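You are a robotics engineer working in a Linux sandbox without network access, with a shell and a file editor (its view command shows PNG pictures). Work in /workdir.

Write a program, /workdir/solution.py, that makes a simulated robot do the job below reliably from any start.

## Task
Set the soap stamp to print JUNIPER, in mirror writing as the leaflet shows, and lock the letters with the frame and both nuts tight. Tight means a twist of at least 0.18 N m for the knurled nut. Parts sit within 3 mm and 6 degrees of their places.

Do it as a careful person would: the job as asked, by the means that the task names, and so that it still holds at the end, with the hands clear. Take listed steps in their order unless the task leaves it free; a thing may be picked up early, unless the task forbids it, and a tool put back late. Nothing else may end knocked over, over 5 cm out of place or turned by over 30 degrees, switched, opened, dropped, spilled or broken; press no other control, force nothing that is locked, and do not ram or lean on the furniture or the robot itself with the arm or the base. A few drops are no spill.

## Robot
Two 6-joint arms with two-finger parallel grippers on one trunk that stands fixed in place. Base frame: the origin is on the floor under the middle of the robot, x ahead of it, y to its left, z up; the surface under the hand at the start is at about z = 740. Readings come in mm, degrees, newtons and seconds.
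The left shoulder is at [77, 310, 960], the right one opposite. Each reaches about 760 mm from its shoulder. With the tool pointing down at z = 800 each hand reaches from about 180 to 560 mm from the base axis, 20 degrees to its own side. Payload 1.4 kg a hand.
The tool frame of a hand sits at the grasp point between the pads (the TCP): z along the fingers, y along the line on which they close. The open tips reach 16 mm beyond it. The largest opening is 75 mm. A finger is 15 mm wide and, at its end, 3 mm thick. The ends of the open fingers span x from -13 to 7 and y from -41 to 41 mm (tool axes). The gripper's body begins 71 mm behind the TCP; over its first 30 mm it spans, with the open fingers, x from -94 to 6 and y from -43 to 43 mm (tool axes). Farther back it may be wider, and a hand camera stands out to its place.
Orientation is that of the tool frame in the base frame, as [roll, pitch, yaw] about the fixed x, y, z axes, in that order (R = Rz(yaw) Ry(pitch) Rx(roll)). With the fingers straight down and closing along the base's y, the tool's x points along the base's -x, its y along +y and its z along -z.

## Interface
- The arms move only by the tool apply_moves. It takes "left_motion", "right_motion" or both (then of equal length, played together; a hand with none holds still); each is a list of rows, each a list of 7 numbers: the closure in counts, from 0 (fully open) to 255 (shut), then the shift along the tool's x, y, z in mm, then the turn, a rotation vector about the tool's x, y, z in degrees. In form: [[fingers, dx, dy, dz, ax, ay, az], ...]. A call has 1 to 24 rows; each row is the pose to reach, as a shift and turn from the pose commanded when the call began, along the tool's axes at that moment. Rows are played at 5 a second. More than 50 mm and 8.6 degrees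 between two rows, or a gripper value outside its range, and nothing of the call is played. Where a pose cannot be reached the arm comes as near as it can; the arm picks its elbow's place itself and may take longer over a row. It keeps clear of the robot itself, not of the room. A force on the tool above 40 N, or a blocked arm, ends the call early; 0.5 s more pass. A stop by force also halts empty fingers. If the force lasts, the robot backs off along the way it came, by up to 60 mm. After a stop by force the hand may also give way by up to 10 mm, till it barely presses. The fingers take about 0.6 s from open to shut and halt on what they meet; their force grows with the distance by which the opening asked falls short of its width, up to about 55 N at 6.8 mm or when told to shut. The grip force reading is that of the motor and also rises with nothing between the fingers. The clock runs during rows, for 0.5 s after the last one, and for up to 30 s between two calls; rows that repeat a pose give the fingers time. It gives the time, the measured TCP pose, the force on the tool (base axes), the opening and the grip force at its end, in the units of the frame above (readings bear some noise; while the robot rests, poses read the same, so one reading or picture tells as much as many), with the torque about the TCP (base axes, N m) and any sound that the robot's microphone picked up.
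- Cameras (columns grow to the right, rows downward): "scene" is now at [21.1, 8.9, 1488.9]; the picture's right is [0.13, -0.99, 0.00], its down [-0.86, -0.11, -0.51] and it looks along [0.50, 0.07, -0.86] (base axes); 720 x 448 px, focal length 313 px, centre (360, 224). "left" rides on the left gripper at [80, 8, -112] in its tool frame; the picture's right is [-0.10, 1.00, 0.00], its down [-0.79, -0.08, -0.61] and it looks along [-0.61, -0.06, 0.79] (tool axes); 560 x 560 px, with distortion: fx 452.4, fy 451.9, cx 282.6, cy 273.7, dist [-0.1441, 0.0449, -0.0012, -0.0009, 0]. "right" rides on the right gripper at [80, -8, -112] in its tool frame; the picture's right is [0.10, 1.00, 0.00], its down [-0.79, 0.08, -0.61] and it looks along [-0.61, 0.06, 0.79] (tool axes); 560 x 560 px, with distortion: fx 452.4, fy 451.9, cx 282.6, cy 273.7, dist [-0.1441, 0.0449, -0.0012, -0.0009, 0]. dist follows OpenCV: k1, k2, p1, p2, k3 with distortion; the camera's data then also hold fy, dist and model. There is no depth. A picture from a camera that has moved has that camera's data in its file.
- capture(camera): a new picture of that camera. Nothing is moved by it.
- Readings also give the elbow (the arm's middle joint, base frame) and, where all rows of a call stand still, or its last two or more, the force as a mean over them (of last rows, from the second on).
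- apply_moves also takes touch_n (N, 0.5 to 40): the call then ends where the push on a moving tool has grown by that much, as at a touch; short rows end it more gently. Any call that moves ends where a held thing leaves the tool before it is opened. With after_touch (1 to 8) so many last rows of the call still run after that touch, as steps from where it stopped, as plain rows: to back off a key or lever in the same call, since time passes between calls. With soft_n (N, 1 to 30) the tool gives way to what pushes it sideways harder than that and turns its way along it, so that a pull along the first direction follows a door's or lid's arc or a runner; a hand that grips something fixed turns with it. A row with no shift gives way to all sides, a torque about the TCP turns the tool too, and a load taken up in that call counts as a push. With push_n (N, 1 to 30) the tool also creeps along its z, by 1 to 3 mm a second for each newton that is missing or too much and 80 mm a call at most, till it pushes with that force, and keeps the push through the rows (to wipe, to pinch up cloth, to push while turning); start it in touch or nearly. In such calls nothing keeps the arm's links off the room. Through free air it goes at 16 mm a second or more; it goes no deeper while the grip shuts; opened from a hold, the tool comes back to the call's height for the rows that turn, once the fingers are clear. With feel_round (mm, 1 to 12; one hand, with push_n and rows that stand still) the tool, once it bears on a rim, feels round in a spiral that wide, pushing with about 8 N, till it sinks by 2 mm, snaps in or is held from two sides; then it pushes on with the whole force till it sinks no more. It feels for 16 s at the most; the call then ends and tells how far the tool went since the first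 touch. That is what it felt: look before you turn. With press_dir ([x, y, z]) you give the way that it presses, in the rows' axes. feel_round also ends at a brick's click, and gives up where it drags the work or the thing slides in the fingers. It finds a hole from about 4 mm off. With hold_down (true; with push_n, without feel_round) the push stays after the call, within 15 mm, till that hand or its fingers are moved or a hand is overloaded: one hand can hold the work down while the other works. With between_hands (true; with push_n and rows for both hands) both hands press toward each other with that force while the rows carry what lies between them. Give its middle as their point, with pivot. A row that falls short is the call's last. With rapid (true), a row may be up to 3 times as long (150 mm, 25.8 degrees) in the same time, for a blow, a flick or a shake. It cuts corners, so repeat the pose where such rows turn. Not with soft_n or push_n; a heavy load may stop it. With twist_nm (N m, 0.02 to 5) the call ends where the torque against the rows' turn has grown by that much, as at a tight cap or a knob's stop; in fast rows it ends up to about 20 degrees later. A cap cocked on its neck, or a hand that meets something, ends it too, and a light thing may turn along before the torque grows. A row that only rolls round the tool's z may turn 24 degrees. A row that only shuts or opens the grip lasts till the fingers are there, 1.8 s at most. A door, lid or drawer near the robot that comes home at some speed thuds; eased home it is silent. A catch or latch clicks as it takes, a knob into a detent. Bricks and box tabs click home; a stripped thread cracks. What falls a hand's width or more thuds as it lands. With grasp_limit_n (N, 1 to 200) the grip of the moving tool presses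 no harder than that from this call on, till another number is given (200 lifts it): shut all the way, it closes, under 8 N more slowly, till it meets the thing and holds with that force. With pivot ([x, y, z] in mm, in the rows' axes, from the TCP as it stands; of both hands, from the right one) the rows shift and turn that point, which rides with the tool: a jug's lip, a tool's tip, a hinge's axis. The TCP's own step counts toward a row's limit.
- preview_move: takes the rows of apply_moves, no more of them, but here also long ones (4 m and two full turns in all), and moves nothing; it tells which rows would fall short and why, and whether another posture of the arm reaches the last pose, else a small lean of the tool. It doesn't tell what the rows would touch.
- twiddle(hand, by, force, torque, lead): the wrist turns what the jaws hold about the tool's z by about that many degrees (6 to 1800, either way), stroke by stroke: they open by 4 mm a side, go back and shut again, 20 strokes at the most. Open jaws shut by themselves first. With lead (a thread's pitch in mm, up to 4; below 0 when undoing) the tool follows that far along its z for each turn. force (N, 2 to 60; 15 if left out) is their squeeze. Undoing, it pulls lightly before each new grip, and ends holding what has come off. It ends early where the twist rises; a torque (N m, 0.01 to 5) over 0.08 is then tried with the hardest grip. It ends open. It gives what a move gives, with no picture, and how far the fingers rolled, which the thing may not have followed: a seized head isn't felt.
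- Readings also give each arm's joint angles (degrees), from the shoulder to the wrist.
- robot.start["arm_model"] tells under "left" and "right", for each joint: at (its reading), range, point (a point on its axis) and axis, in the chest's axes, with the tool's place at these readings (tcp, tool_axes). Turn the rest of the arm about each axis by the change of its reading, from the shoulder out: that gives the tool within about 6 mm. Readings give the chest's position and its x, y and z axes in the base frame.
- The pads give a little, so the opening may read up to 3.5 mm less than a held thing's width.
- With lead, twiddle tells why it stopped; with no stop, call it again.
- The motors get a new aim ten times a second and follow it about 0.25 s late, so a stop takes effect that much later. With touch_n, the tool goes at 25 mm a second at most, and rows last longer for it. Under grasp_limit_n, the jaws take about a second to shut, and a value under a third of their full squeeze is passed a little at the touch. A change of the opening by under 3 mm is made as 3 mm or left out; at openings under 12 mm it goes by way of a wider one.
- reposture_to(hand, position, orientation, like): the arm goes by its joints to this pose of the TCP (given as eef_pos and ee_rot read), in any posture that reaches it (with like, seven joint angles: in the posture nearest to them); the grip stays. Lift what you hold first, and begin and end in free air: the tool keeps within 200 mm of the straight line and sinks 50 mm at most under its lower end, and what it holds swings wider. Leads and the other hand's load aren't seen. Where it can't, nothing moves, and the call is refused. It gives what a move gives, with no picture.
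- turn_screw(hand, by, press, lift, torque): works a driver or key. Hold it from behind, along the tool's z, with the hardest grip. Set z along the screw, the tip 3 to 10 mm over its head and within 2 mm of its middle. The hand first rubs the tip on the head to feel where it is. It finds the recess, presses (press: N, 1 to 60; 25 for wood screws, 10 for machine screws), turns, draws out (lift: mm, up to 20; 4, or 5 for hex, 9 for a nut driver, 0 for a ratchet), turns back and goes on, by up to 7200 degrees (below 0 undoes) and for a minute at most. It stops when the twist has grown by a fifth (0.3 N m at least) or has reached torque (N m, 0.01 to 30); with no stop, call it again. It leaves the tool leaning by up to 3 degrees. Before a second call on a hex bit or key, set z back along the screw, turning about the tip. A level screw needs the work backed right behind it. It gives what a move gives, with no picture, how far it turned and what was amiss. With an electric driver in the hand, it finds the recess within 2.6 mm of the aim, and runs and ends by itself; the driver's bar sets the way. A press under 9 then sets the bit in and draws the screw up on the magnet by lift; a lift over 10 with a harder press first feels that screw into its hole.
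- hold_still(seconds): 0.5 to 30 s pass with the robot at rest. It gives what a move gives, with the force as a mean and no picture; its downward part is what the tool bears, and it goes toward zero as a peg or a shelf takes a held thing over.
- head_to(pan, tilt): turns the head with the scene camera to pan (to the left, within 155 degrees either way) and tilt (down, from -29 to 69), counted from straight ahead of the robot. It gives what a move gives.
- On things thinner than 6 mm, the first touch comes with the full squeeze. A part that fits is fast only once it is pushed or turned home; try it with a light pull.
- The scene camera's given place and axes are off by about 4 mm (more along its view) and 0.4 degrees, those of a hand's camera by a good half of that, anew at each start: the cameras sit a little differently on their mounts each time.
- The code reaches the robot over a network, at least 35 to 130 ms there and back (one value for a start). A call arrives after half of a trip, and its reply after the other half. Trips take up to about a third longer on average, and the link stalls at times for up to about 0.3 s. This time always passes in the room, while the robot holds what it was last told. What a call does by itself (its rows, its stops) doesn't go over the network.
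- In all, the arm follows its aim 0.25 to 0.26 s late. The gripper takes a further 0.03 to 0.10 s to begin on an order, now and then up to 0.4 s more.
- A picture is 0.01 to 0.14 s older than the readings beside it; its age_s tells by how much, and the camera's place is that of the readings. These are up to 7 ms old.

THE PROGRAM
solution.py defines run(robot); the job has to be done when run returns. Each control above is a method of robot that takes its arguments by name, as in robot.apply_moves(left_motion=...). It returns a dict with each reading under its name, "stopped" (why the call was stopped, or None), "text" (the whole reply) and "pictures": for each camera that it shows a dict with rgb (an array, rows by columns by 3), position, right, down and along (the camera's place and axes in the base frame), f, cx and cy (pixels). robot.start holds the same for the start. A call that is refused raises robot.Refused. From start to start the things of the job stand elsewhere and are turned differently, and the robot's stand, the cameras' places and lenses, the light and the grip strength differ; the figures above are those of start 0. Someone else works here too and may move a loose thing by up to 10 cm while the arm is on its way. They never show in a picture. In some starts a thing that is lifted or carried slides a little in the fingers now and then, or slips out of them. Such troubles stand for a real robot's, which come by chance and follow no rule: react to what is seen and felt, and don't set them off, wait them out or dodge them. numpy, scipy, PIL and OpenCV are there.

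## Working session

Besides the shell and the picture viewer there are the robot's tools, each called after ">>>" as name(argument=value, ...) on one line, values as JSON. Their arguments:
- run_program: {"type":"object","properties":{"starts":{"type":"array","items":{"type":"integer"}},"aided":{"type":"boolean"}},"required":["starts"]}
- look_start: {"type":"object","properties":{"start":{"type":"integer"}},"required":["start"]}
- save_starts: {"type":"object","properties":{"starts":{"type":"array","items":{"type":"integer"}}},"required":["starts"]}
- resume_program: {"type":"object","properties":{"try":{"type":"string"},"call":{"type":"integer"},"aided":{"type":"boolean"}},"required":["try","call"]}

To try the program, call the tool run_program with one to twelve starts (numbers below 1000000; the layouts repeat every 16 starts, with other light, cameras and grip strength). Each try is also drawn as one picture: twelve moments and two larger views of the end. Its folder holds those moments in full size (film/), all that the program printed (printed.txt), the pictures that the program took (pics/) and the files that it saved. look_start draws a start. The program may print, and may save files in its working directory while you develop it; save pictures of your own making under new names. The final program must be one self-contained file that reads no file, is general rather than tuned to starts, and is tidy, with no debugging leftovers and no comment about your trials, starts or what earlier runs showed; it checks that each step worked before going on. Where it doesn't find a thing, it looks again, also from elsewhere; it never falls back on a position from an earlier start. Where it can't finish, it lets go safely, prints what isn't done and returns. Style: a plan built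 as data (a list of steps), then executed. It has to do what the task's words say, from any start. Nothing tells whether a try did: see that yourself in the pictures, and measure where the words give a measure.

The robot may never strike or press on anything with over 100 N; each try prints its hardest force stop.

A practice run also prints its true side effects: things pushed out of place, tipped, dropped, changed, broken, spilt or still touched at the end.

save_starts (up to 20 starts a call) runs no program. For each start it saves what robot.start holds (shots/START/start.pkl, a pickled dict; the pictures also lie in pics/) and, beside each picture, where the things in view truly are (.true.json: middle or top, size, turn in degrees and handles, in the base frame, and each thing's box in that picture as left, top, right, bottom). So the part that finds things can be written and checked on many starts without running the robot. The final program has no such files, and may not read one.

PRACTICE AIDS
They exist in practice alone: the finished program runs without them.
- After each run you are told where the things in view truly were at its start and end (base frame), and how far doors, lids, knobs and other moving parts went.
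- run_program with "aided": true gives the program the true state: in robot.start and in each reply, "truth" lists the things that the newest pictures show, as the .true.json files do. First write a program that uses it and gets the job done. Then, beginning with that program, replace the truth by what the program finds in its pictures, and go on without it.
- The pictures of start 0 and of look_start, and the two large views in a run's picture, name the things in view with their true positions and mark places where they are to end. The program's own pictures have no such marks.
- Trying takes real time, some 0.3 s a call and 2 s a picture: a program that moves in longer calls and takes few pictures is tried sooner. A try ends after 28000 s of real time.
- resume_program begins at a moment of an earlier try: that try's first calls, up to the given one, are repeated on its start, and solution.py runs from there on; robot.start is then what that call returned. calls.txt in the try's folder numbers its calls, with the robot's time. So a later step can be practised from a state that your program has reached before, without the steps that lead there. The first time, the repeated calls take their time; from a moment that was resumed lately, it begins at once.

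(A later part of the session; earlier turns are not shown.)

View /workdir/tmp/m.png

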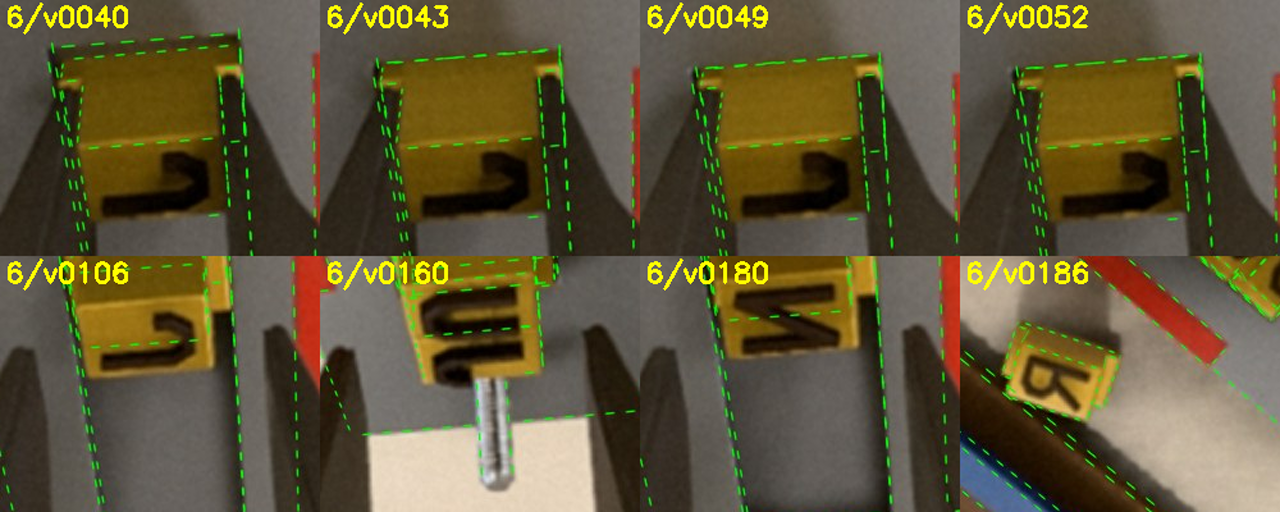

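```bash
cd /workdir; wc -l src/*.py dev/*.py; cat src/0*.py src/10_geometry.py src/20_shapes.py 2>/dev/null
```

```text
   141 src/10_geometry.py
   261 src/20_shapes.py
   267 src/30_vision.py
   132 src/40_calibration.py
   304 src/50_world.py
   137 src/60_motion.py
   275 src/70_planning.py
   135 src/75_lookout.py
   442 src/80_job.py
    35 dev/base0.py
    73 dev/base1.py
    16 dev/c0.py
    29 dev/c1.py
    10 dev/c2.py
     5 dev/c3.py
    28 dev/c4.py
    49 dev/c5.py
    49 dev/c5b.py
     7 dev/c6.py
    66 dev/calib.py
   109 dev/collect1.py
    14 dev/data.py
   101 dev/dbg.py
    10 dev/ed.py
    39 dev/err.py
    49 dev/err2.py
     5 dev/full.py
    27 dev/glyph0.py
    25 dev/lay.py
    10 dev/m.py
    12 dev/mont.py
     8 dev/r_det.py
    22 dev/rv.py
  1883 dev/sol.py
  1906 dev/sol_x.py
    21 dev/t_close.py
    34 dev/t_det.py
     8 dev/t_edge.py
    49 dev/t_fing.py
    12 dev/t_lay.py
     9 dev/t_p.py
    32 dev/t_plan.py
    42 dev/t_vis.py
   139 dev/vis0.py
    37 dev/x1.py
    25 dev/x2.py
    62 dev/x3.py
    14 dev/x4.py
    11 dev/x5.py
    16 dev/x6.py
    10 dev/x7.py
     9 dev/x8.py
    22 dev/x_prec.py
  7233 total
"""Sets the soap stamp to JUNIPER and locks it with the frame and both nuts.

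Lengths are in mm and angles in degrees. A pose is a 4 x 4 matrix, in the base frame unless its name says otherwise.
"""
import contextlib
import functools
import itertools
import math
from dataclasses import dataclass, field

import cv2
import numpy as np
from numpy.lib.stride_tricks import sliding_window_view
from numpy.linalg import inv, norm
from scipy import sparse
from scipy.optimize import linear_sum_assignment
from scipy.spatial import ConvexHull
from scipy.spatial.transform import Rotation

WORD = 'JUNIPER'
TABLE_Z = 740.0


# ---------------------------------------------------------------------------------------------------- geometry

def pose(rotation=np.eye(3), place=(0, 0, 0)):
    rotation, place = np.asarray(rotation, float), np.asarray(place, float)
    T = np.zeros(np.broadcast_shapes(rotation.shape[:-2], place.shape[:-1]) + (4, 4))
    T[..., :3, :3], T[..., :3, 3], T[..., 3, 3] = rotation, place, 1
    return T


def shift(x=0.0, y=0.0, z=0.0):
    return pose(place=np.stack(np.broadcast_arrays(x, y, z), -1))


def turn(axis, degrees):
    i, j = {'x': (1, 2), 'y': (2, 0), 'z': (0, 1)}[axis]
    angle = np.radians(degrees)
    T = np.zeros(np.shape(angle) + (4, 4)) + np.eye(4)
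    T[..., i, i] = T[..., j, j] = np.cos(angle)
    T[..., j, i] = np.sin(angle)
    T[..., i, j] = -T[..., j, i]
    return T


def twist(x):
    """The pose with shift x[:3] and rotation vector x[3:]."""
    return pose(cv2.Rodrigues(np.radians(np.asarray(x[3:], float)))[0], x[:3])


def untwist(T):
    return np.r_[T[:3, 3], Rotation.from_matrix(T[:3, :3]).as_rotvec(degrees=True)]


def origin(T):
    return T[..., :3, 3]


def act(T, points):
    """One point or rows of points, carried by one pose or by each of a stack of poses."""
    points = np.asarray(points, float)
    if points.ndim == 1:
        return T[..., :3, :3] @ points + origin(T)
    return points @ np.swapaxes(T[..., :3, :3], -1, -2) + origin(T)[..., None, :]


def about(point, T):
    return shift(*point) @ T @ shift(*-np.asarray(point, float))


def unit(v):
    return v / (norm(v, axis=-1, keepdims=True) + 1e-12)


def tilt_of(T):
    return np.degrees(np.arccos(np.clip(T[..., 2, 2], -1, 1)))


def swing(a, b):
    """The least rotation that takes direction a to direction b."""
    return pose(Rotation.align_vectors([b], [a])[0].as_matrix())


def pairs(first, second):
    """Every product of a pose of the first stack with one of the second."""
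    return (np.reshape(first, (-1, 1, 4, 4)) @ np.reshape(second, (1, -1, 4, 4))).reshape(-1, 4, 4)


def grid(*axes):
    return np.stack(np.meshgrid(*axes, indexing='ij'), -1).reshape(-1, len(axes)).astype(float)


# -------------------------------------------------------------------------------------------------- kinematics

SIDES = {'left': 1, 'right': -1}
JOINT_LOW = np.array([-148., -88, 26, -88, 2, -118])
JOINT_HIGH = np.array([173., 118, 150, 88, 178, 118])
UPPER_ARM, FOREARM, ELBOW_BEND = 264.0, math.hypot(245, 60), math.degrees(math.atan2(60, 245))
SHOULDER_OFFSET, WRIST_LINK, WRIST_TO_TOOL = 20.0, 74.0, np.array([44, 0, 166.3])
DOWN = turn('y', 180)
CAMERA_MOUNT = {'left': twist([79.5, 8, -112.1, -28.44, -31.35, 91.78]),
                'right': twist([79.5, -8, -112.3, -30.55, -27.69, 81.11])}


def shoulder(side):
    return np.array([60., 300 * SIDES[side], 960])


def tool_pose(side, q, stretch=(0, 0)):
    s = SIDES[side]
    upper, fore, wrist = np.radians([q[1], q[1] + q[2] - ELBOW_BEND, q[1] + q[2] + q[3]])
    lengths, angles = np.array([UPPER_ARM + stretch[0], FOREARM + stretch[1], WRIST_LINK]), [upper, fore, wrist]
    return (shift(*shoulder(side)) @ turn('z', -s * q[0])
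            @ shift(SHOULDER_OFFSET + lengths @ np.sin(angles), 0, lengths @ np.cos(angles))
            @ turn('y', q[1] + q[2] + q[3] - 180) @ turn('x', s * (q[4] - 90)) @ turn('z', s * q[5])
            @ DOWN @ shift(*WRIST_TO_TOOL))


def jacobian(side, q, point):
    """How a point that rides with the tool shifts and turns for each degree of each joint."""
    moves = [tool_pose(side, q + step) @ inv(tool_pose(side, q)) for step in np.eye(6) * .01]
    return 100 * np.transpose([np.r_[act(move, point) - point, untwist(move)[3:]] for move in moves])


def joint_angles(side, T):
    """The six joint angles for one tool pose or a stack of them; NaN where it is too far."""
    s = SIDES[side]
    wrist = act(T, -WRIST_TO_TOOL) - shoulder(side)
    heading = np.arctan2(wrist[..., 1], wrist[..., 0])
    M = turn('z', -np.degrees(heading)) @ T @ DOWN
    pitch = np.arctan2(M[..., 0, 2], M[..., 2, 2])
    out = np.hypot(wrist[..., 0], wrist[..., 1]) - SHOULDER_OFFSET + WRIST_LINK * np.sin(pitch)
    up = wrist[..., 2] + WRIST_LINK * np.cos(pitch)
    cosine = (out ** 2 + up ** 2 - UPPER_ARM ** 2 - FOREARM ** 2) / (2 * UPPER_ARM * FOREARM)
    elbow = np.arccos(np.where(abs(cosine) <= 1, cosine, np.nan))
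    lift = np.arctan2(out, up) - np.arctan2(FOREARM * np.sin(elbow), UPPER_ARM + FOREARM * np.cos(elbow))
    elbow = elbow + math.radians(ELBOW_BEND)
    return np.degrees(np.stack([-s * heading, lift, elbow, pitch + np.pi - lift - elbow,
                                np.pi / 2 - s * np.arcsin(np.clip(M[..., 1, 2], -1, 1)),
                                s * np.arctan2(M[..., 1, 0], M[..., 1, 1])], -1))
# ------------------------------------------------------------------------------------------------------ shapes

class Shape:
    """A rigid part made of boxes and upright posts, with the edges and colours that a camera sees of it."""

    def __init__(self, spacing, middle):
        self.spacing, self.middle = spacing, np.array([0., 0, middle])
        self.boxes, self.posts, self.patches = [], [], []
        self.edges = np.zeros((0, 6))
        self.paints = {}

    def line(self, a, b):
        a, b = np.array(a, float), np.array(b, float)
        count = max(1, round(norm(b - a) / self.spacing))
        points = a + np.outer((np.arange(count) + .75) / (count + .5), b - a)
        self.edges = np.vstack([self.edges, np.c_[points, np.tile((b - a) / count, (count, 1))]])

    def loop(self, corners):
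        for a, b in zip(corners, corners[1:] + corners[:1]):
            self.line(a, b)

    def rectangle(self, x, y0, y1, z):
        self.loop([(-x, y0, z), (x, y0, z), (x, y1, z), (-x, y1, z)])

    def cage(self, x, y, z0, z1):
        for z in (z0, z1):
            self.rectangle(x, -y, y, z)
        for a, b in grid([-x, x], [-y, y]):
            self.line((a, b, z0), (a, b, z1))

    def ring(self, x, z, radius):
        count = max(10, round(2 * np.pi * radius / self.spacing))
        spokes = turn('z', np.arange(count) * 360 / count)
        along = spokes[:, :3, 1] * 2 * np.pi * radius / count
        self.edges = np.vstack([self.edges, np.c_[act(spokes, (radius, 0, z)) + (x, 0, 0), along]])

    def box(self, x0, x1, y0, y1, z0, z1):
        self.boxes.append((np.array([x0, y0, z0], np.float32), np.array([x1, y1, z1], np.float32)))
        return self

    def walls(self, x, y, inner_x, inner_y, z0, z1):
        self.box(-x, -inner_x, -y, y, z0, z1).box(inner_x, x, -y, y, z0, z1)
        self.box(-x, x, -y, -inner_y, z0, z1).box(-x, x, inner_y, y, z0, z1)

    def paint(self, colour, points, area):
        """Spots of a colour on one face; area is that face's outward normal times its size."""
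        spots = np.c_[points, np.tile(np.divide(area, len(points)), (len(points), 1))]
        self.paints[colour] = np.vstack([self.paints.get(colour, np.zeros((0, 6))), spots])

    @functools.cache
    def corners(self):
        spokes = turn('z', np.arange(0, 360, 22.5))[:, :3, 0]
        return np.vstack([grid(*zip(low, high)) for low, high in self.boxes]
                         + [spokes * r + (x, 0, z) for x, z0, z1, r in self.posts for z in (z0, z1)])

    def distance(self, points):
        """Signed distance from the surface."""
        over = [abs(points - (low + high) / 2) - (high - low) / 2 for low, high in self.boxes]
        over += [np.stack([np.hypot(points[..., 0] - x, points[..., 1]) - r,
                           abs(points[..., 2] - (z0 + z1) / 2) - (z1 - z0) / 2], -1) for x, z0, z1, r in self.posts]
        return np.min([norm(np.maximum(o, 0), axis=-1) + np.minimum(o.max(-1), 0) for o in over], 0)

    def hides(self, points, eyes):
        """Whether the part stands between each eye and each point."""
        points = np.moveaxis(points.astype(np.float32), -1, 0)
        rays = [e[:, None] - p + 1e-4 for e, p in zip(eyes.astype(np.float32).T, points)]
        skin = .12

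        def slab(axis, low, high):
            a, b = (low + skin - points[axis]) / rays[axis], (high - skin - points[axis]) / rays[axis]
            return np.minimum(a, b), np.maximum(a, b)

        def tube(x, radius):
            square = rays[0] ** 2 + rays[1] ** 2
            mid = -((points[0] - x) * rays[0] + points[1] * rays[1]) / square
            half = mid ** 2 - ((points[0] - x) ** 2 + points[1] ** 2 - (radius - skin) ** 2) / square
            return mid - np.sqrt(np.maximum(half, 0)), mid + np.sqrt(np.maximum(half, 0))

        def crossed(spans):
            enter, leave = 0, 1
            for a, b in spans:
                enter, leave = np.maximum(enter, a), np.minimum(leave, b)
            return enter < leave

        hidden = np.zeros(rays[0].shape, bool)
        for low, high in self.boxes:
            hidden |= crossed(slab(k, low[k], high[k]) for k in range(3))
        for x, z0, z1, radius in self.posts:
            hidden |= crossed([slab(2, z0, z1), tube(x, radius)])
        return hidden

    def outline(self, eyes):
        """Edge pieces (middle, extent) seen from each eye, with the index of that eye."""
        pieces = [np.broadcast_to(self.edges, (len(eyes),) + self.edges.shape)]
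        for x, z0, z1, radius in self.posts:
            count = max(3, round((z1 - z0) / self.spacing))
            toward = np.arctan2(eyes[:, 1], eyes[:, 0] - x)
            aside = np.arccos(np.minimum(1, radius / np.hypot(eyes[:, 0] - x, eyes[:, 1])))
            for sign, part in grid([-1, 1], (np.arange(count) + .75) / (count + .5)):
                piece = np.tile([x, 0, z0 + part * (z1 - z0), 0, 0, (z1 - z0) / count], (len(eyes), 1))
                piece[:, :2] += radius * np.c_[np.cos(toward + sign * aside), np.sin(toward + sign * aside)]
                pieces.append(piece[:, None])
        pieces = np.concatenate(pieces, 1)
        which, index = np.nonzero(~self.hides(pieces[..., :3], eyes))
        return pieces[which, index], which


BOARD_HALF, BOARD_TOP, RAIL_TOP = np.array([190, 59.9]), 7.8, 15.0
HOLDER_TOP, POCKET_FLOOR, POCKET_HALF = 19.0, 14.0, np.array([43.6, 12.6])
STUD_X, STUD_TOP, LETTER_PITCH = 68.0, 41.0, 12.3
FRAME_SEAT, FRAME_THICKNESS, NUT_RADIUS, NUT_HEIGHT = 19.7, 8.0, 12.7, 20.0
RAILS = shift(0, 31, RAIL_TOP)


def board_shape():
    shape, (x, y) = Shape(6, BOARD_TOP), BOARD_HALF
    shape.box(-x, x, -y, y, 0, BOARD_TOP).cage(x, y, .6, BOARD_TOP)
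    shape.patches = [('warmth', grid(np.linspace(-x, x, 9), [-y, y], [.6, BOARD_TOP]))]
    for rail in (-55, 55):
        shape.box(rail - 4, rail + 4, 7, 55, 0, RAIL_TOP)
    shape.paint('wood', grid(np.linspace(2 - x, x - 2, 20), np.linspace(2 - y, y - 2, 6), [BOARD_TOP]), (0, 0, 4000))
    shape.paint('bare', np.r_[grid(np.linspace(-x, x, 24), [-y - 5, y + 5], [4]),
                              grid([-x - 5, x + 5], np.linspace(-y, y, 8), [4])], (0, 0, 4000))
    return shape


def holder_shape():
    shape = Shape(4, HOLDER_TOP)
    shape.box(-85, 85, -28, 28, 0, POCKET_FLOOR).walls(85, 28, *POCKET_HALF, 0, HOLDER_TOP)
    shape.cage(85, 28, 2.5, HOLDER_TOP - .1)
    shape.patches = [('warmth', np.r_[grid([-40, 40], [-28.4, -22], [HOLDER_TOP + .4]), grid([-40, 40], [-28.4], [6])])]
    shape.edges = shape.edges[(abs(shape.edges[:, :3] - (0, -28, HOLDER_TOP)) > (40, 1, 1)).any(1)]
    shape.rectangle(40, -28.4, -22, HOLDER_TOP + .4)
    for a, b in itertools.pairwise([(-40, HOLDER_TOP), (-40, 6), (40, 6), (40, HOLDER_TOP)]):
        shape.line((a[0], -28.4, a[1]), (b[0], -28.4, b[1]))
    shape.cage(*POCKET_HALF, POCKET_FLOOR, HOLDER_TOP)
    shape.posts += [(x, HOLDER_TOP, STUD_TOP, 2.6) for x in (-STUD_X, STUD_X)]
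    shape.paint('red', grid(np.linspace(-38, 38, 20), [-25], [HOLDER_TOP + .4]), (0, 0, 2000))
    return shape


def frame_shape():
    shape = Shape(4, FRAME_THICKNESS / 2)
    shape.walls(82, 18, 44.2, 10.3, 0, FRAME_THICKNESS)
    shape.cage(82, 18, 0, FRAME_THICKNESS)
    shape.cage(44.2, 10.3, 0, FRAME_THICKNESS)
    for x in (-STUD_X, STUD_X):
        shape.ring(x, FRAME_THICKNESS, 3.7)
    shape.paint('blue', grid(np.linspace(-79, 79, 20), [-14, 14], [FRAME_THICKNESS]), (0, 0, 3000))
    return shape


def letter_shape():
    shape = Shape(3, 12.5)
    shape.box(-6, 6, -12, 12, 0, 5.7).box(-6, 6, -9, 9, 0, 21.7).box(-4, 4, -6.8, 6.8, 21, 25)
    profile = [(-12, 0), (12, 0), (12, 5.7), (9, 5.7), (9, 21.7), (-9, 21.7), (-9, 5.7), (-12, 5.7)]
    for y, z in profile:
        shape.line((-5.9, y, z), (5.9, y, z))
    for s in (-1, 1):
        shape.loop([(s * 5.9, y, z) for y, z in profile])
        shape.paint('brass', grid([s * 6], [-6, 0, 6], [8.5, 14, 19]), (s * 288, 0, 0))
        shape.paint('brass', grid([s * 6], [-9, -3, 3, 9], [3]), (s * 140, 0, 0))
        shape.paint('brass', grid([-4, 4], [s * 9], [8.5, 14, 19]), (0, s * 192, 0))
        shape.paint('brass', grid([-3, 3], [s * 12], [3]), (0, s * 70, 0))
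        shape.paint('brass', grid([-3, 3], [s * 10.5], [5.7]), (0, 0, 36))
    shape.paint('brass', grid([-3, 3], [-9, -3, 3, 9], [0]), (0, 0, -288))
    shape.paint('brass', grid([-4.5, 4.5], [-7.5, -2.5, 2.5, 7.5], [21.7]), (0, 0, 216))
    shape.paint('plain', grid([-3, 0, 3], [-8, -4, 0, 4, 8], [0]), (0, 0, -400))
    shape.paint('ink', grid([-3.2, 0, 3.2], [-6, -3, 0, 3, 6], [25]), (0, 0, 400))
    for s in (-1, 1):
        shape.paint('plain', grid([s * 6], [-6, -2, 2, 6], [4, 8, 12, 16]), (s * 400, 0, 0))
        shape.paint('ink', grid([s * 4], [-5, -2.5, 0, 2.5, 5], [23.7]), (s * 150, 0, 0))
        shape.paint('ink', grid([-3, 0, 3], [s * 6.8], [23.7]), (0, s * 100, 0))
    return shape


def nut_shape():
    shape = Shape(2.2, 12)
    shape.posts += [(0, 8.3, NUT_HEIGHT, NUT_RADIUS), (0, 0, 8.3, 6.4)]
    for z, radius in [(NUT_HEIGHT, NUT_RADIUS), (8.3, NUT_RADIUS), (8.3, 6.4), (0, 6.4), (0, 3.25), (NUT_HEIGHT, 3.25)]:
        shape.ring(0, z, radius)
    spokes = turn('z', np.arange(0, 360, 30))[:, :3, 0]
    for z, rim, s in [(NUT_HEIGHT, NUT_HEIGHT, 1), (0, 8.3, -1)]:
        shape.paint('ink', spokes[::2] * 1.8 + (0, 0, z), (0, 0, s * 150))
        shape.paint('grey', spokes * 9.5 + (0, 0, rim), (0, 0, s * 450))
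    for spoke in spokes:
        shape.paint('grey', spoke * NUT_RADIUS + grid([0], [0], [11, 17]), spoke * 15)
    for spoke in turn('z', np.arange(0, 360, 10))[:, :3, 0]:
        shape.paint('ribs', spoke * NUT_RADIUS + grid([0], [0], [12.5, 16]), spoke * 36)
    return shape


BOARD, HOLDER, FRAME, LETTER, NUT = board_shape(), holder_shape(), frame_shape(), letter_shape(), nut_shape()

STROKES = {
    'J': [[(.75, 1), (.75, -.75), (.3, -1.05), (-.5, -1.05), (-.95, -.72), (-.95, -.35)]],
    'U': [[(-1, 1), (-1, -.72), (-.45, -1.05), (.45, -1.05), (1, -.72), (1, 1)]],
    'N': [[(-1, -1), (-1, 1), (1, -1), (1, 1)]],
    'I': [[(0, -1), (0, 1)], [(-.6, 1), (.6, 1)], [(-.6, -1), (.6, -1)]],
    'P': [[(-1, -1), (-1, 1), (.4, 1), (1, .7), (1, .15), (.4, -.12), (-1, -.12)]],
    'E': [[(1, 1), (-1, 1), (-1, -1), (1, -1)], [(-1, 0), (.55, 0)]],
    'R': [[(-1, -1), (-1, 1), (.4, 1), (1, .72), (1, .3), (.4, 0), (-1, 0)], [(0, 0), (1.1, -1)]],
    'A': [[(-1.1, -1), (0, 1), (1.1, -1)], [(-.65, -.3), (.65, -.3)]],
    'L': [[(-1, 1), (-1, -1), (1, -1)]],
}
ALPHABET = list(STROKES)


def ink_points(char):
    """Points that fill a block's raised mirror letter and the readable label on its front."""
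    def traced(strokes, size):
        nib = turn('z', np.arange(0, 360, 60))[:, :2, 0] * .5
        lines = [np.linspace(a, b, int(norm(b - a) / .4) + 2) for stroke in strokes
                 for a, b in itertools.pairwise(np.multiply(stroke, size))]
        return np.unique((np.vstack(lines)[:, None] + nib).reshape(-1, 2) // .3, axis=0) * .3 + .15

    top = traced(STROKES[char], (-3.4, 6.1))
    label = traced(STROKES[char][:1 if char == 'I' else None], (2.7, 3.8))
    return np.vstack([np.insert(top, 2, z, axis=1) for z in np.linspace(22, 25, 5)]
                     + [np.insert(label + (0, 14.8), 1, -9, axis=1)])


INK = [ink_points(char) for char in ALPHABET]
BLANK_LETTER = Shape(3, 12.5)
BLANK_LETTER.boxes = LETTER.boxes[:2]

# Room that is kept free: the robot's plate and pedestals, what stands beside the board, and the leaflet behind it.
ROBOT = Shape(0, 0).box(-200, 175, -470, 470, 700, 870).box(-20, 140, 220, 380, 800, 1060)
ROBOT.box(-20, 140, -380, -220, 800, 1060)
SIDELINES = Shape(0, 0).box(245, 500, -60, 300, 0, 30).box(-500, -280, -80, 350, 0, 46).box(-500, -240, 170, 350, 0, 30)
LEAFLET, LEAFLET_ON_BOARD = Shape(0, 0).box(-230, 230, 0, 200, -20, 340), shift(y=170) @ turn('x', -36)

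# Sections through a finger along the tool's z: (z, least x, greatest x, thickness).
FINGER = [(16, -5.5, 6, 3), (-11, -29, 6, 7.7), (-42, -56, 6, 24), (-58, -94, 6, 28)]
FINGER_OUTLINE = [(-24, .45, -4.6), (-5.4, .2, 15.7), (6, .2, 15.7), (6, 3, 15.7), (6, 7.7, -11), (6, 10.8, -18.7)]
PINCH = np.array([-.5, 0, 10.5])


def finger_sections(width, side):
    return [[(x0, side * width / 2, z), (x1, side * width / 2, z), (x1, side * (width / 2 + thickness), z),
             (x0, side * (width / 2 + thickness), z)] for z, x0, x1, thickness in FINGER]


@functools.cache
def hand_points(*widths):
    """Points on the edges of the fingers at these openings, and of the gripper's body, wrist and camera."""
    shape = Shape(9, 0)
    for x, z, half_x, half_y, height in [(-44, -80, 54, max(widths) / 2 + 35, 24), (-44, -215, 38, 38, 135),
                                         (88, -140, 21, 28, 36)]:
        cage = Shape(9, 0)
        cage.cage(half_x, half_y, z, z + height)
        shape.edges = np.vstack([shape.edges, cage.edges + (x, 0, 0, 0, 0, 0)])
    shape.line((80, 0, -112), (45, 0, -50))
    for width, side in itertools.product(widths, (-1, 1)):
        sections = finger_sections(width, side)
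        for shape.spacing, (upper, lower) in zip((9, 6, 2.5), itertools.pairwise(sections[::-1])):
            for a, b in zip(upper, lower):
                shape.line(a, b)
        shape.loop(sections[0])
        shape.edges = np.vstack([shape.edges, np.pad(sections[0], [(0, 0), (0, 3)])])
    return shape.edges[:, :3]
```

```bash
cd /workdir; cat src/30_vision.py
```

```text
# ------------------------------------------------------------------------------------------------------ vision

def ramp(x, low, high):
    return np.clip((x - low) / (high - low), 0, 1)


def blur(image, sigma):
    return cv2.GaussianBlur(image, (0, 0), sigma)


def sample(image, pixels):
    flat = pixels.reshape(-1, pixels.shape[-2] if pixels.ndim > 2 else 1, 2).astype(np.float32)
    values = cv2.remap(image, flat, None, cv2.INTER_LINEAR) if flat.size else np.zeros(0)
    return values.reshape(pixels.shape[:-1] + image.shape[2:])


class View:
    """An undistorted picture with its edge and colour maps. `free` is zero where the robot or the border is."""

    def __init__(self, picture):
        height, width = picture['rgb'].shape[:2]
        pad = 20
        self.focal, self.centre = picture['f'], np.array([picture['cx'], picture['cy']]) + pad
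        lens = np.array([[self.focal, 0, picture['cx']], [0, picture.get('fy', self.focal), picture['cy']], [0, 0, 1]])
        ideal = np.array([[self.focal, 0, self.centre[0]], [0, self.focal, self.centre[1]], [0, 0, 1]])
        u, v = cv2.initUndistortRectifyMap(lens, np.array(picture.get('dist', np.zeros(5))), None, ideal,
                                           (width + 2 * pad, height + 2 * pad), cv2.CV_32FC1)
        self.rgb = cv2.remap(picture['rgb'], u, v, cv2.INTER_CUBIC, borderMode=cv2.BORDER_REPLICATE)
        self.free = ((u > 2) & (u < width - 3) & (v > 2) & (v < height - 3)).astype(np.uint8)
        axes = Rotation.from_matrix(np.transpose([picture['right'], picture['down'], picture['along']]))
        self.pose = pose(axes.as_matrix(), picture['position'])

        rgb = blur(self.rgb.astype(np.float32), .7)
        some = rgb[:440:3, ::3].reshape(-1, 3)
        pale = np.vstack([some[(some.min(1) > .6 * some.max(1)) & (some.max(1) < 250)], (128, 128, 128)])
        white = np.median(pale[pale[:, 1] >= np.median(pale[:, 1])], 0)
        r, g, b = cv2.split(rgb * (white[1] / white).astype(np.float32))
        warm = ramp((r - b) / (r + 20), .2, .35)
        hue = ((g - b) / np.maximum(r - b, 1))[warm == 1]
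        wood_hue = min(.58, np.percentile(np.r_[hue[hue > .35], .53], 30) + .02)
        yellow = g - wood_hue * r - (1 - wood_hue) * b
        brass, red = ramp(yellow / (abs(r - b) + 40), .025, .075), ramp(np.minimum(-yellow, r - b) / (r + 20), .04, .08)
        around = cv2.morphologyEx(r, cv2.MORPH_CLOSE, np.ones((15, 15), np.uint8))
        self.colours = {'brass': brass * ramp((r - b) / (r + 20), .1, .22), 'red': red, 'wood': warm, 'bare': 1 - warm,
                        'blue': ramp((b - np.maximum(r, g)) / (b + 20), .07, .15),
                        'grey': 1 - ramp(abs(r - b) / (np.maximum(r, b) + 20), .15, .3),
                        'ink': ramp((around - r) / (around + 10), .15, .5)}
        light = (r + 2 * g + b) / 4
        self.colours.update(plain=1 - self.colours['ink'], warmth=(r - b) / (r + 20))
        channels, level = cv2.merge([light, 2.2 * yellow, .4 * (r - b)]), blur(light, 5)[..., None] + 40
        self.gx = cv2.Sobel(channels, -1, 1, 0, scale=1 / 8) / level
        self.gy = cv2.Sobel(channels, -1, 0, 1, scale=1 / 8) / level
        xx, yy, xy = (np.einsum('ijk,ijk->ij', p, q) for p, q in [(self.gx,) * 2, (self.gy,) * 2, (self.gx, self.gy)])
        self.grain = [(xx - yy) / (xx + yy + .04 ** 2), 2 * xy / (xx + yy + .04 ** 2)]

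    def pixels(self, points):
        """Pixels of points given in the camera's frame."""
        return points[..., :2] / np.maximum(points[..., 2:], 20) * self.focal + self.centre

    def project(self, points):
        return self.pixels(act(inv(self.pose), points))

    def on_level(self, pixel, z):
        ray = self.pose[:3, :3] @ np.r_[(pixel - self.centre) / self.focal, 1]
        return origin(self.pose) + ray * (z - self.pose[2, 3]) / min(ray[2], -1e-3)

    def shows(self, points):
        return sample(self.free, self.project(points)) > 0

    def covered(self, free, points, grow=2):
        """The mask `free` without the hull of the points."""
        hull = cv2.convexHull(self.project(points).clip(-2000, 3000).round().astype(np.int32))
        free = cv2.fillConvexPoly(free.copy(), hull, 0)
        return cv2.polylines(free, [hull], True, 0, 2 * grow)

    def pieces(self, points, extents):
        """Pixel, unit normal and apparent length in mm of edge pieces given in the camera's frame."""
        pixels = self.pixels(points)
        along = (self.pixels(points + .01 * extents) - pixels) * 100
        return pixels, unit(along)[:, ::-1] * (-1, 1), norm(along, axis=1) * points[:, 2] / self.focal

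    def edge_offsets(self, free, pixels, normals, width, patches=()):
        """For each model point: how far along its normal the picture's edge lies, and how sure that is.

        A patch is a map and the camera-frame corners of a convex body within which the map is high. Where there are
        patches, only their borders count from afar, as they cannot be taken for other edges.
        """
        steps = np.arange(-round(max(3, 2.5 * width)), round(max(3, 2.5 * width)) + 1.)
        lines = pixels[:, None] + steps[:, None] * normals[:, None]
        band = [lines + aside * normals[:, None, ::-1] * (1, -1) for aside in (-2, 0, 2)]
        slope = sum(sample(self.gx, at) * normals[:, None, :1] + sample(self.gy, at) * normals[:, None, 1:] for at in band)
        strength = sharp = norm(slope, axis=2) / 3 * (not patches or width < 2)
        for image, corners in patches:
            sides = ConvexHull(self.pixels(corners), qhull_options='QJ').equations
            beyond = pixels @ sides[:, :2].T + sides[:, 2]
            outward, gap = (sides[beyond.argmax(1), :2] * normals).sum(1)[:, None], abs(beyond.max(1))[:, None]
            fall = np.maximum(1e-9, -outward * np.gradient(sum(sample(image, at) for at in band), axis=1) / 3)
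            strength = np.where((gap < .7) & (abs(outward) > .95), sharp * ramp(fall, 0, .01) if width < 2 else .4 * fall,
                                strength * (gap > 3 * outward ** 8))
        strength *= sample(free, lines)
        a, b, c = strength[:, :-2], strength[:, 1:-1], strength[:, 2:]
        peak = (b > a) & (b >= c) & (a > 0) & (c > 0)
        offsets = steps[1:-1] + .5 * (a - c) / np.minimum(a - 2 * b + c, -1e-9) * peak
        weights = peak * b * b / (b * b + .025 ** 2) * np.exp(-offsets ** 2 / 2 / width ** 2)
        if width < 2 or patches:
            weights = weights * (weights == weights.max(1, keepdims=True))
        total = weights.sum(1)
        return (weights * offsets).sum(1) / (total + 1e-9), np.minimum(total, 1)

    def patches(self, shape, seen):
        return [(self.colours[colour], act(seen, corners)) for colour, corners in shape.patches]


def grain_votes(view, which, pixels, normals, weights):
    """Votes that count for a pose where the picture's lines run across these normals."""
    return [(view.grain[0], which, pixels, weights * (normals[:, 0] ** 2 - normals[:, 1] ** 2), 0),
            (view.grain[1], which, pixels, weights * 2 * normals[:, 0] * normals[:, 1], 0)]


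def paint_votes(view, shape, seen):
    """For each paint its votes: a map, pose indices, pixels, weights, and the map's value that counts for nothing."""
    votes = {}
    for paint, spots in shape.paints.items():
        facing = unit(origin(inv(seen)) - shape.middle) @ spots[:, 3:].T / 4
        which, index = np.nonzero(facing > .05)
        points, weights = act(seen, spots[:, :3])[which, index], facing[which, index]
        if paint == 'ribs':
            votes[paint] = grain_votes(view, which, *view.pieces(points, seen[which, :3, 2])[:2], weights)
        else:
            neutral = {'ink': .25, 'grey': .7, 'plain': .85, 'brass': .4}.get(paint, .5)
            votes[paint] = [(view.colours[paint], which, view.pixels(points), weights, neutral)]
    return votes


def search(view, free, shape, seen, reach, keep=1, anchor=None):
    """Slides each camera-frame pose of a stack across the picture by up to `reach` mm; gives the best few."""
    middle = act(seen[0], shape.middle if anchor is None else anchor)
    scale = view.focal / max(middle[2], 100)
    cell = max(1, round(scale * .7))
    steps = math.ceil(reach * scale / cell)
    pieces, which = shape.outline(origin(inv(seen)))
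    turned = np.einsum('nij,nkj->kni', seen[which, :3, :3], pieces.reshape(-1, 2, 3))
    pixels, normals, lengths = view.pieces(turned[0] + origin(seen)[which], turned[1])
    layers = sum(paint_votes(view, shape, seen).values(), grain_votes(view, which, pixels, normals, lengths))
    layers.append((np.zeros_like(view.grain[0]), which, pixels, lengths, .2))
    size = np.array(free.shape[::-1])
    low = np.clip(pixels.min(0) - (steps + 8) * cell, 0, size - cell).astype(int)
    count = np.maximum(1, (np.minimum(pixels.max(0) + (steps + 8) * cell, size).astype(int) - low) // cell)
    part = np.s_[low[1]:low[1] + count[1] * cell, low[0]:low[0] + count[0] * cell]
    span = 2 * steps + 1
    scores = np.zeros((len(seen), span * span), np.float32)
    for image, rows, pixels, weights, neutral in layers:
        small = cv2.resize((image[part] - neutral) * free[part], tuple(count), interpolation=cv2.INTER_AREA)
        windows = sliding_window_view(np.pad(blur(small, .7), 2 * steps), (span, span))
        cells = np.floor((pixels + .5 - low) / cell).astype(int) + steps
        inside = ((cells >= 0) & (cells < count + 2 * steps)).all(1)
        used, columns = np.unique(cells[inside] @ (1, windows.shape[1]), return_inverse=True)
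        votes = sparse.coo_matrix((weights[inside], (rows[inside], columns)), (len(seen), len(used)), np.float32)
        scores += votes @ windows[np.divmod(used, windows.shape[1])].reshape(len(used), span * span)
    moves = grid(range(-steps, steps + 1), range(-steps, steps + 1))[:, ::-1] * cell
    scores -= (norm(moves, axis=1) / (steps * cell)) ** 2
    return [shift(*moves[scores[index].argmax()] / scale) @ seen[index] for index in np.argsort(-scores.max(1))[:keep]]


def fit(view, free, shape, place, mean, spread, widths, hint=None):
    """Refines the numbers x, known as mean and covariance, so that the shape at place(x) lies on the picture's edges.

    place(x) is a camera-frame pose; `hint` is such a pose to start from.
    """
    x = mean.copy()
    first = place(x)
    back = inv(first)
    chain = np.zeros((6, len(x)))
    for k, step in enumerate(np.eye(len(x)) * 1e-3):
        change = (back @ place(x + step) - np.eye(4)) * 1e3
        chain[:, k] = np.r_[origin(change), np.degrees([change[2, 1], change[0, 2], change[1, 0]])]
    gain = spread
    for turn_number, width in enumerate(([0, 0] if hint is not None else []) + list(widths)):
        seen = place(x)
        if turn_number % 3 == 0:
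            pieces = shape.outline(origin(inv(seen))[None])[0]
        points = act(seen, pieces[:, :3])
        pixels, normals, lengths = view.pieces(points, pieces[:, 3:] @ seen[:3, :3].T)
        if width:
            offsets, weights = view.edge_offsets(free, pixels, normals, width, view.patches(shape, seen))
        else:
            wanted = view.pixels(act(hint, pieces[:, :3]))
            offsets, weights = ((wanted - pixels) * normals).sum(1), sample(free, wanted) * .3
        weights = weights * (points[:, 2] > 40) * np.minimum(1, lengths / 2) / max(1, width) ** 2 * .5
        depth = np.maximum(points[:, 2:], 40)
        slope = np.c_[normals, -(normals * points[:, :2] / depth).sum(1)] * view.focal / depth @ seen[:3, :3]
        J = np.c_[slope, np.radians(np.cross(pieces[:, :3], slope))] @ chain
        information = J.T @ (J * weights[:, None])
        gain = np.linalg.solve(np.eye(len(x)) + spread @ information, spread)
        x = mean + gain @ (J.T @ (weights * offsets) + information @ (x - mean))
    return x, (gain + gain.T) / 2


@dataclass
class Match:
    """How well a shape at a pose agrees with a picture."""
    pose: np.ndarray
    score: float
    edges: float
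    shown: float
    colours: dict


def judge(view, free, shape, T):
    seen = inv(view.pose) @ T
    pieces = shape.outline(origin(inv(seen))[None])[0]
    pixels, normals, lengths = view.pieces(act(seen, pieces[:, :3]), pieces[:, 3:] @ seen[:3, :3].T)
    apart, scale = pixels[:, None] - pixels, view.focal / max(100, seen[2, 3])
    across = (apart * normals).sum(2)
    overlap = np.exp(-(across / 1.6) ** 2 - ((apart ** 2).sum(2) - across ** 2) / (shape.spacing * scale) ** 2)
    lengths = abs(lengths)
    lengths /= np.maximum(1, (overlap * (normals @ normals.T) ** 4) @ lengths / (math.sqrt(math.pi) * shape.spacing))
    shown = sample(free, pixels) * lengths
    cosine, sine = (sample(image, pixels) for image in view.grain)
    aligned = (cosine * (normals[:, 0] ** 2 - normals[:, 1] ** 2) + sine * 2 * normals[:, 0] * normals[:, 1])
    support = view.edge_offsets(free, pixels, normals, 1.2)[1] * ramp(aligned / (np.hypot(cosine, sine) + 1e-6), 0, .8)
    score, colours = shown @ (support - .15), {}
    for paint, layers in paint_votes(view, shape, seen[None]).items():
        for image, _, at, weights, neutral in layers:
            weights, values = weights * sample(free, at), sample(image, at)
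            score += weights @ (values - neutral)
            colours[paint] = weights @ values / (weights.sum() + 1e-6)
    return Match(T, score, shown @ support / (shown.sum() + 1e-6), shown.sum() / (lengths.sum() + 1e-6), colours)


def refine(view, free, shape, T, spreads, axes=np.eye(4)):
    """Fits one part near T; `spreads` tell how far it may shift along and turn about the given axes."""
    pivot = pose(axes[:3, :3], act(T, shape.middle))
    to_camera, rest = inv(view.pose) @ pivot, inv(pivot) @ T
    x, _ = fit(view, free, shape, lambda x: to_camera @ twist(x) @ rest, np.zeros(6), np.diag(np.square(spreads)),
               [2.5, 2, 1.8, 1.5, 1.2, 1, 1])
    return judge(view, free, shape, pivot @ twist(x) @ rest)


def read_letter(view, free, T, play=2):
    """Evidence for each letter of the alphabet: for the block as posed (column 0) and turned round (column 1)."""
    seen = inv(view.pose) @ T
    corners = view.pixels(act(seen, grid([-5, 5], [-9, 9], [8, 25])))
    low, high = np.floor(corners.min(0)).astype(int) - 4, np.ceil(corners.max(0)).astype(int) + 5
    evidence = np.zeros((len(ALPHABET), 2))
    if (low < 0).any() or (high >= free.shape[::-1]).any():
        return evidence
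    part, size = np.s_[low[1]:high[1], low[0]:high[0]], (high - low)[::-1]
    hull = cv2.convexHull((corners - low).round().astype(np.int32))
    region = cv2.fillConvexPoly(np.zeros(size, np.uint8), hull, 1) * free[part] > 0
    if region.sum() < 100:
        return evidence
    at = np.argwhere(region)[:, ::-1] + low + .75 * grid(*[range(-play, play + 1)] * 2)[:, None]
    found = sample(view.colours['ink'], at)
    found -= found.mean(1, keepdims=True)
    scale = view.focal / seen[2, 3]
    for column, facing in enumerate([seen, seen @ turn('z', 180)]):
        eye = origin(inv(facing))[None]
        for row, points in enumerate(INK):
            dots = (view.pixels(act(facing, points[~BLANK_LETTER.hides(points[None], eye)[0]])) - low + .5) * 2
            drawn = np.zeros(size * 2, np.float32)
            drawn[tuple(dots.astype(int).T[::-1])] = 1
            drawn = cv2.morphologyEx(drawn, cv2.MORPH_CLOSE, np.ones((3, 3), np.uint8))
            drawn = blur(cv2.resize(drawn, None, fx=.5, fy=.5, interpolation=cv2.INTER_AREA), .8)[region]
            agreement = found @ unit(drawn - drawn.mean()) / np.sqrt((found ** 2).sum(1) + 3 * scale ** 2)
            evidence[row, column] = -np.log(1 - max(0, agreement.max()) ** 2)
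    return evidence * min(1, (found[len(found) // 2] ** 2).sum() / 60)
```

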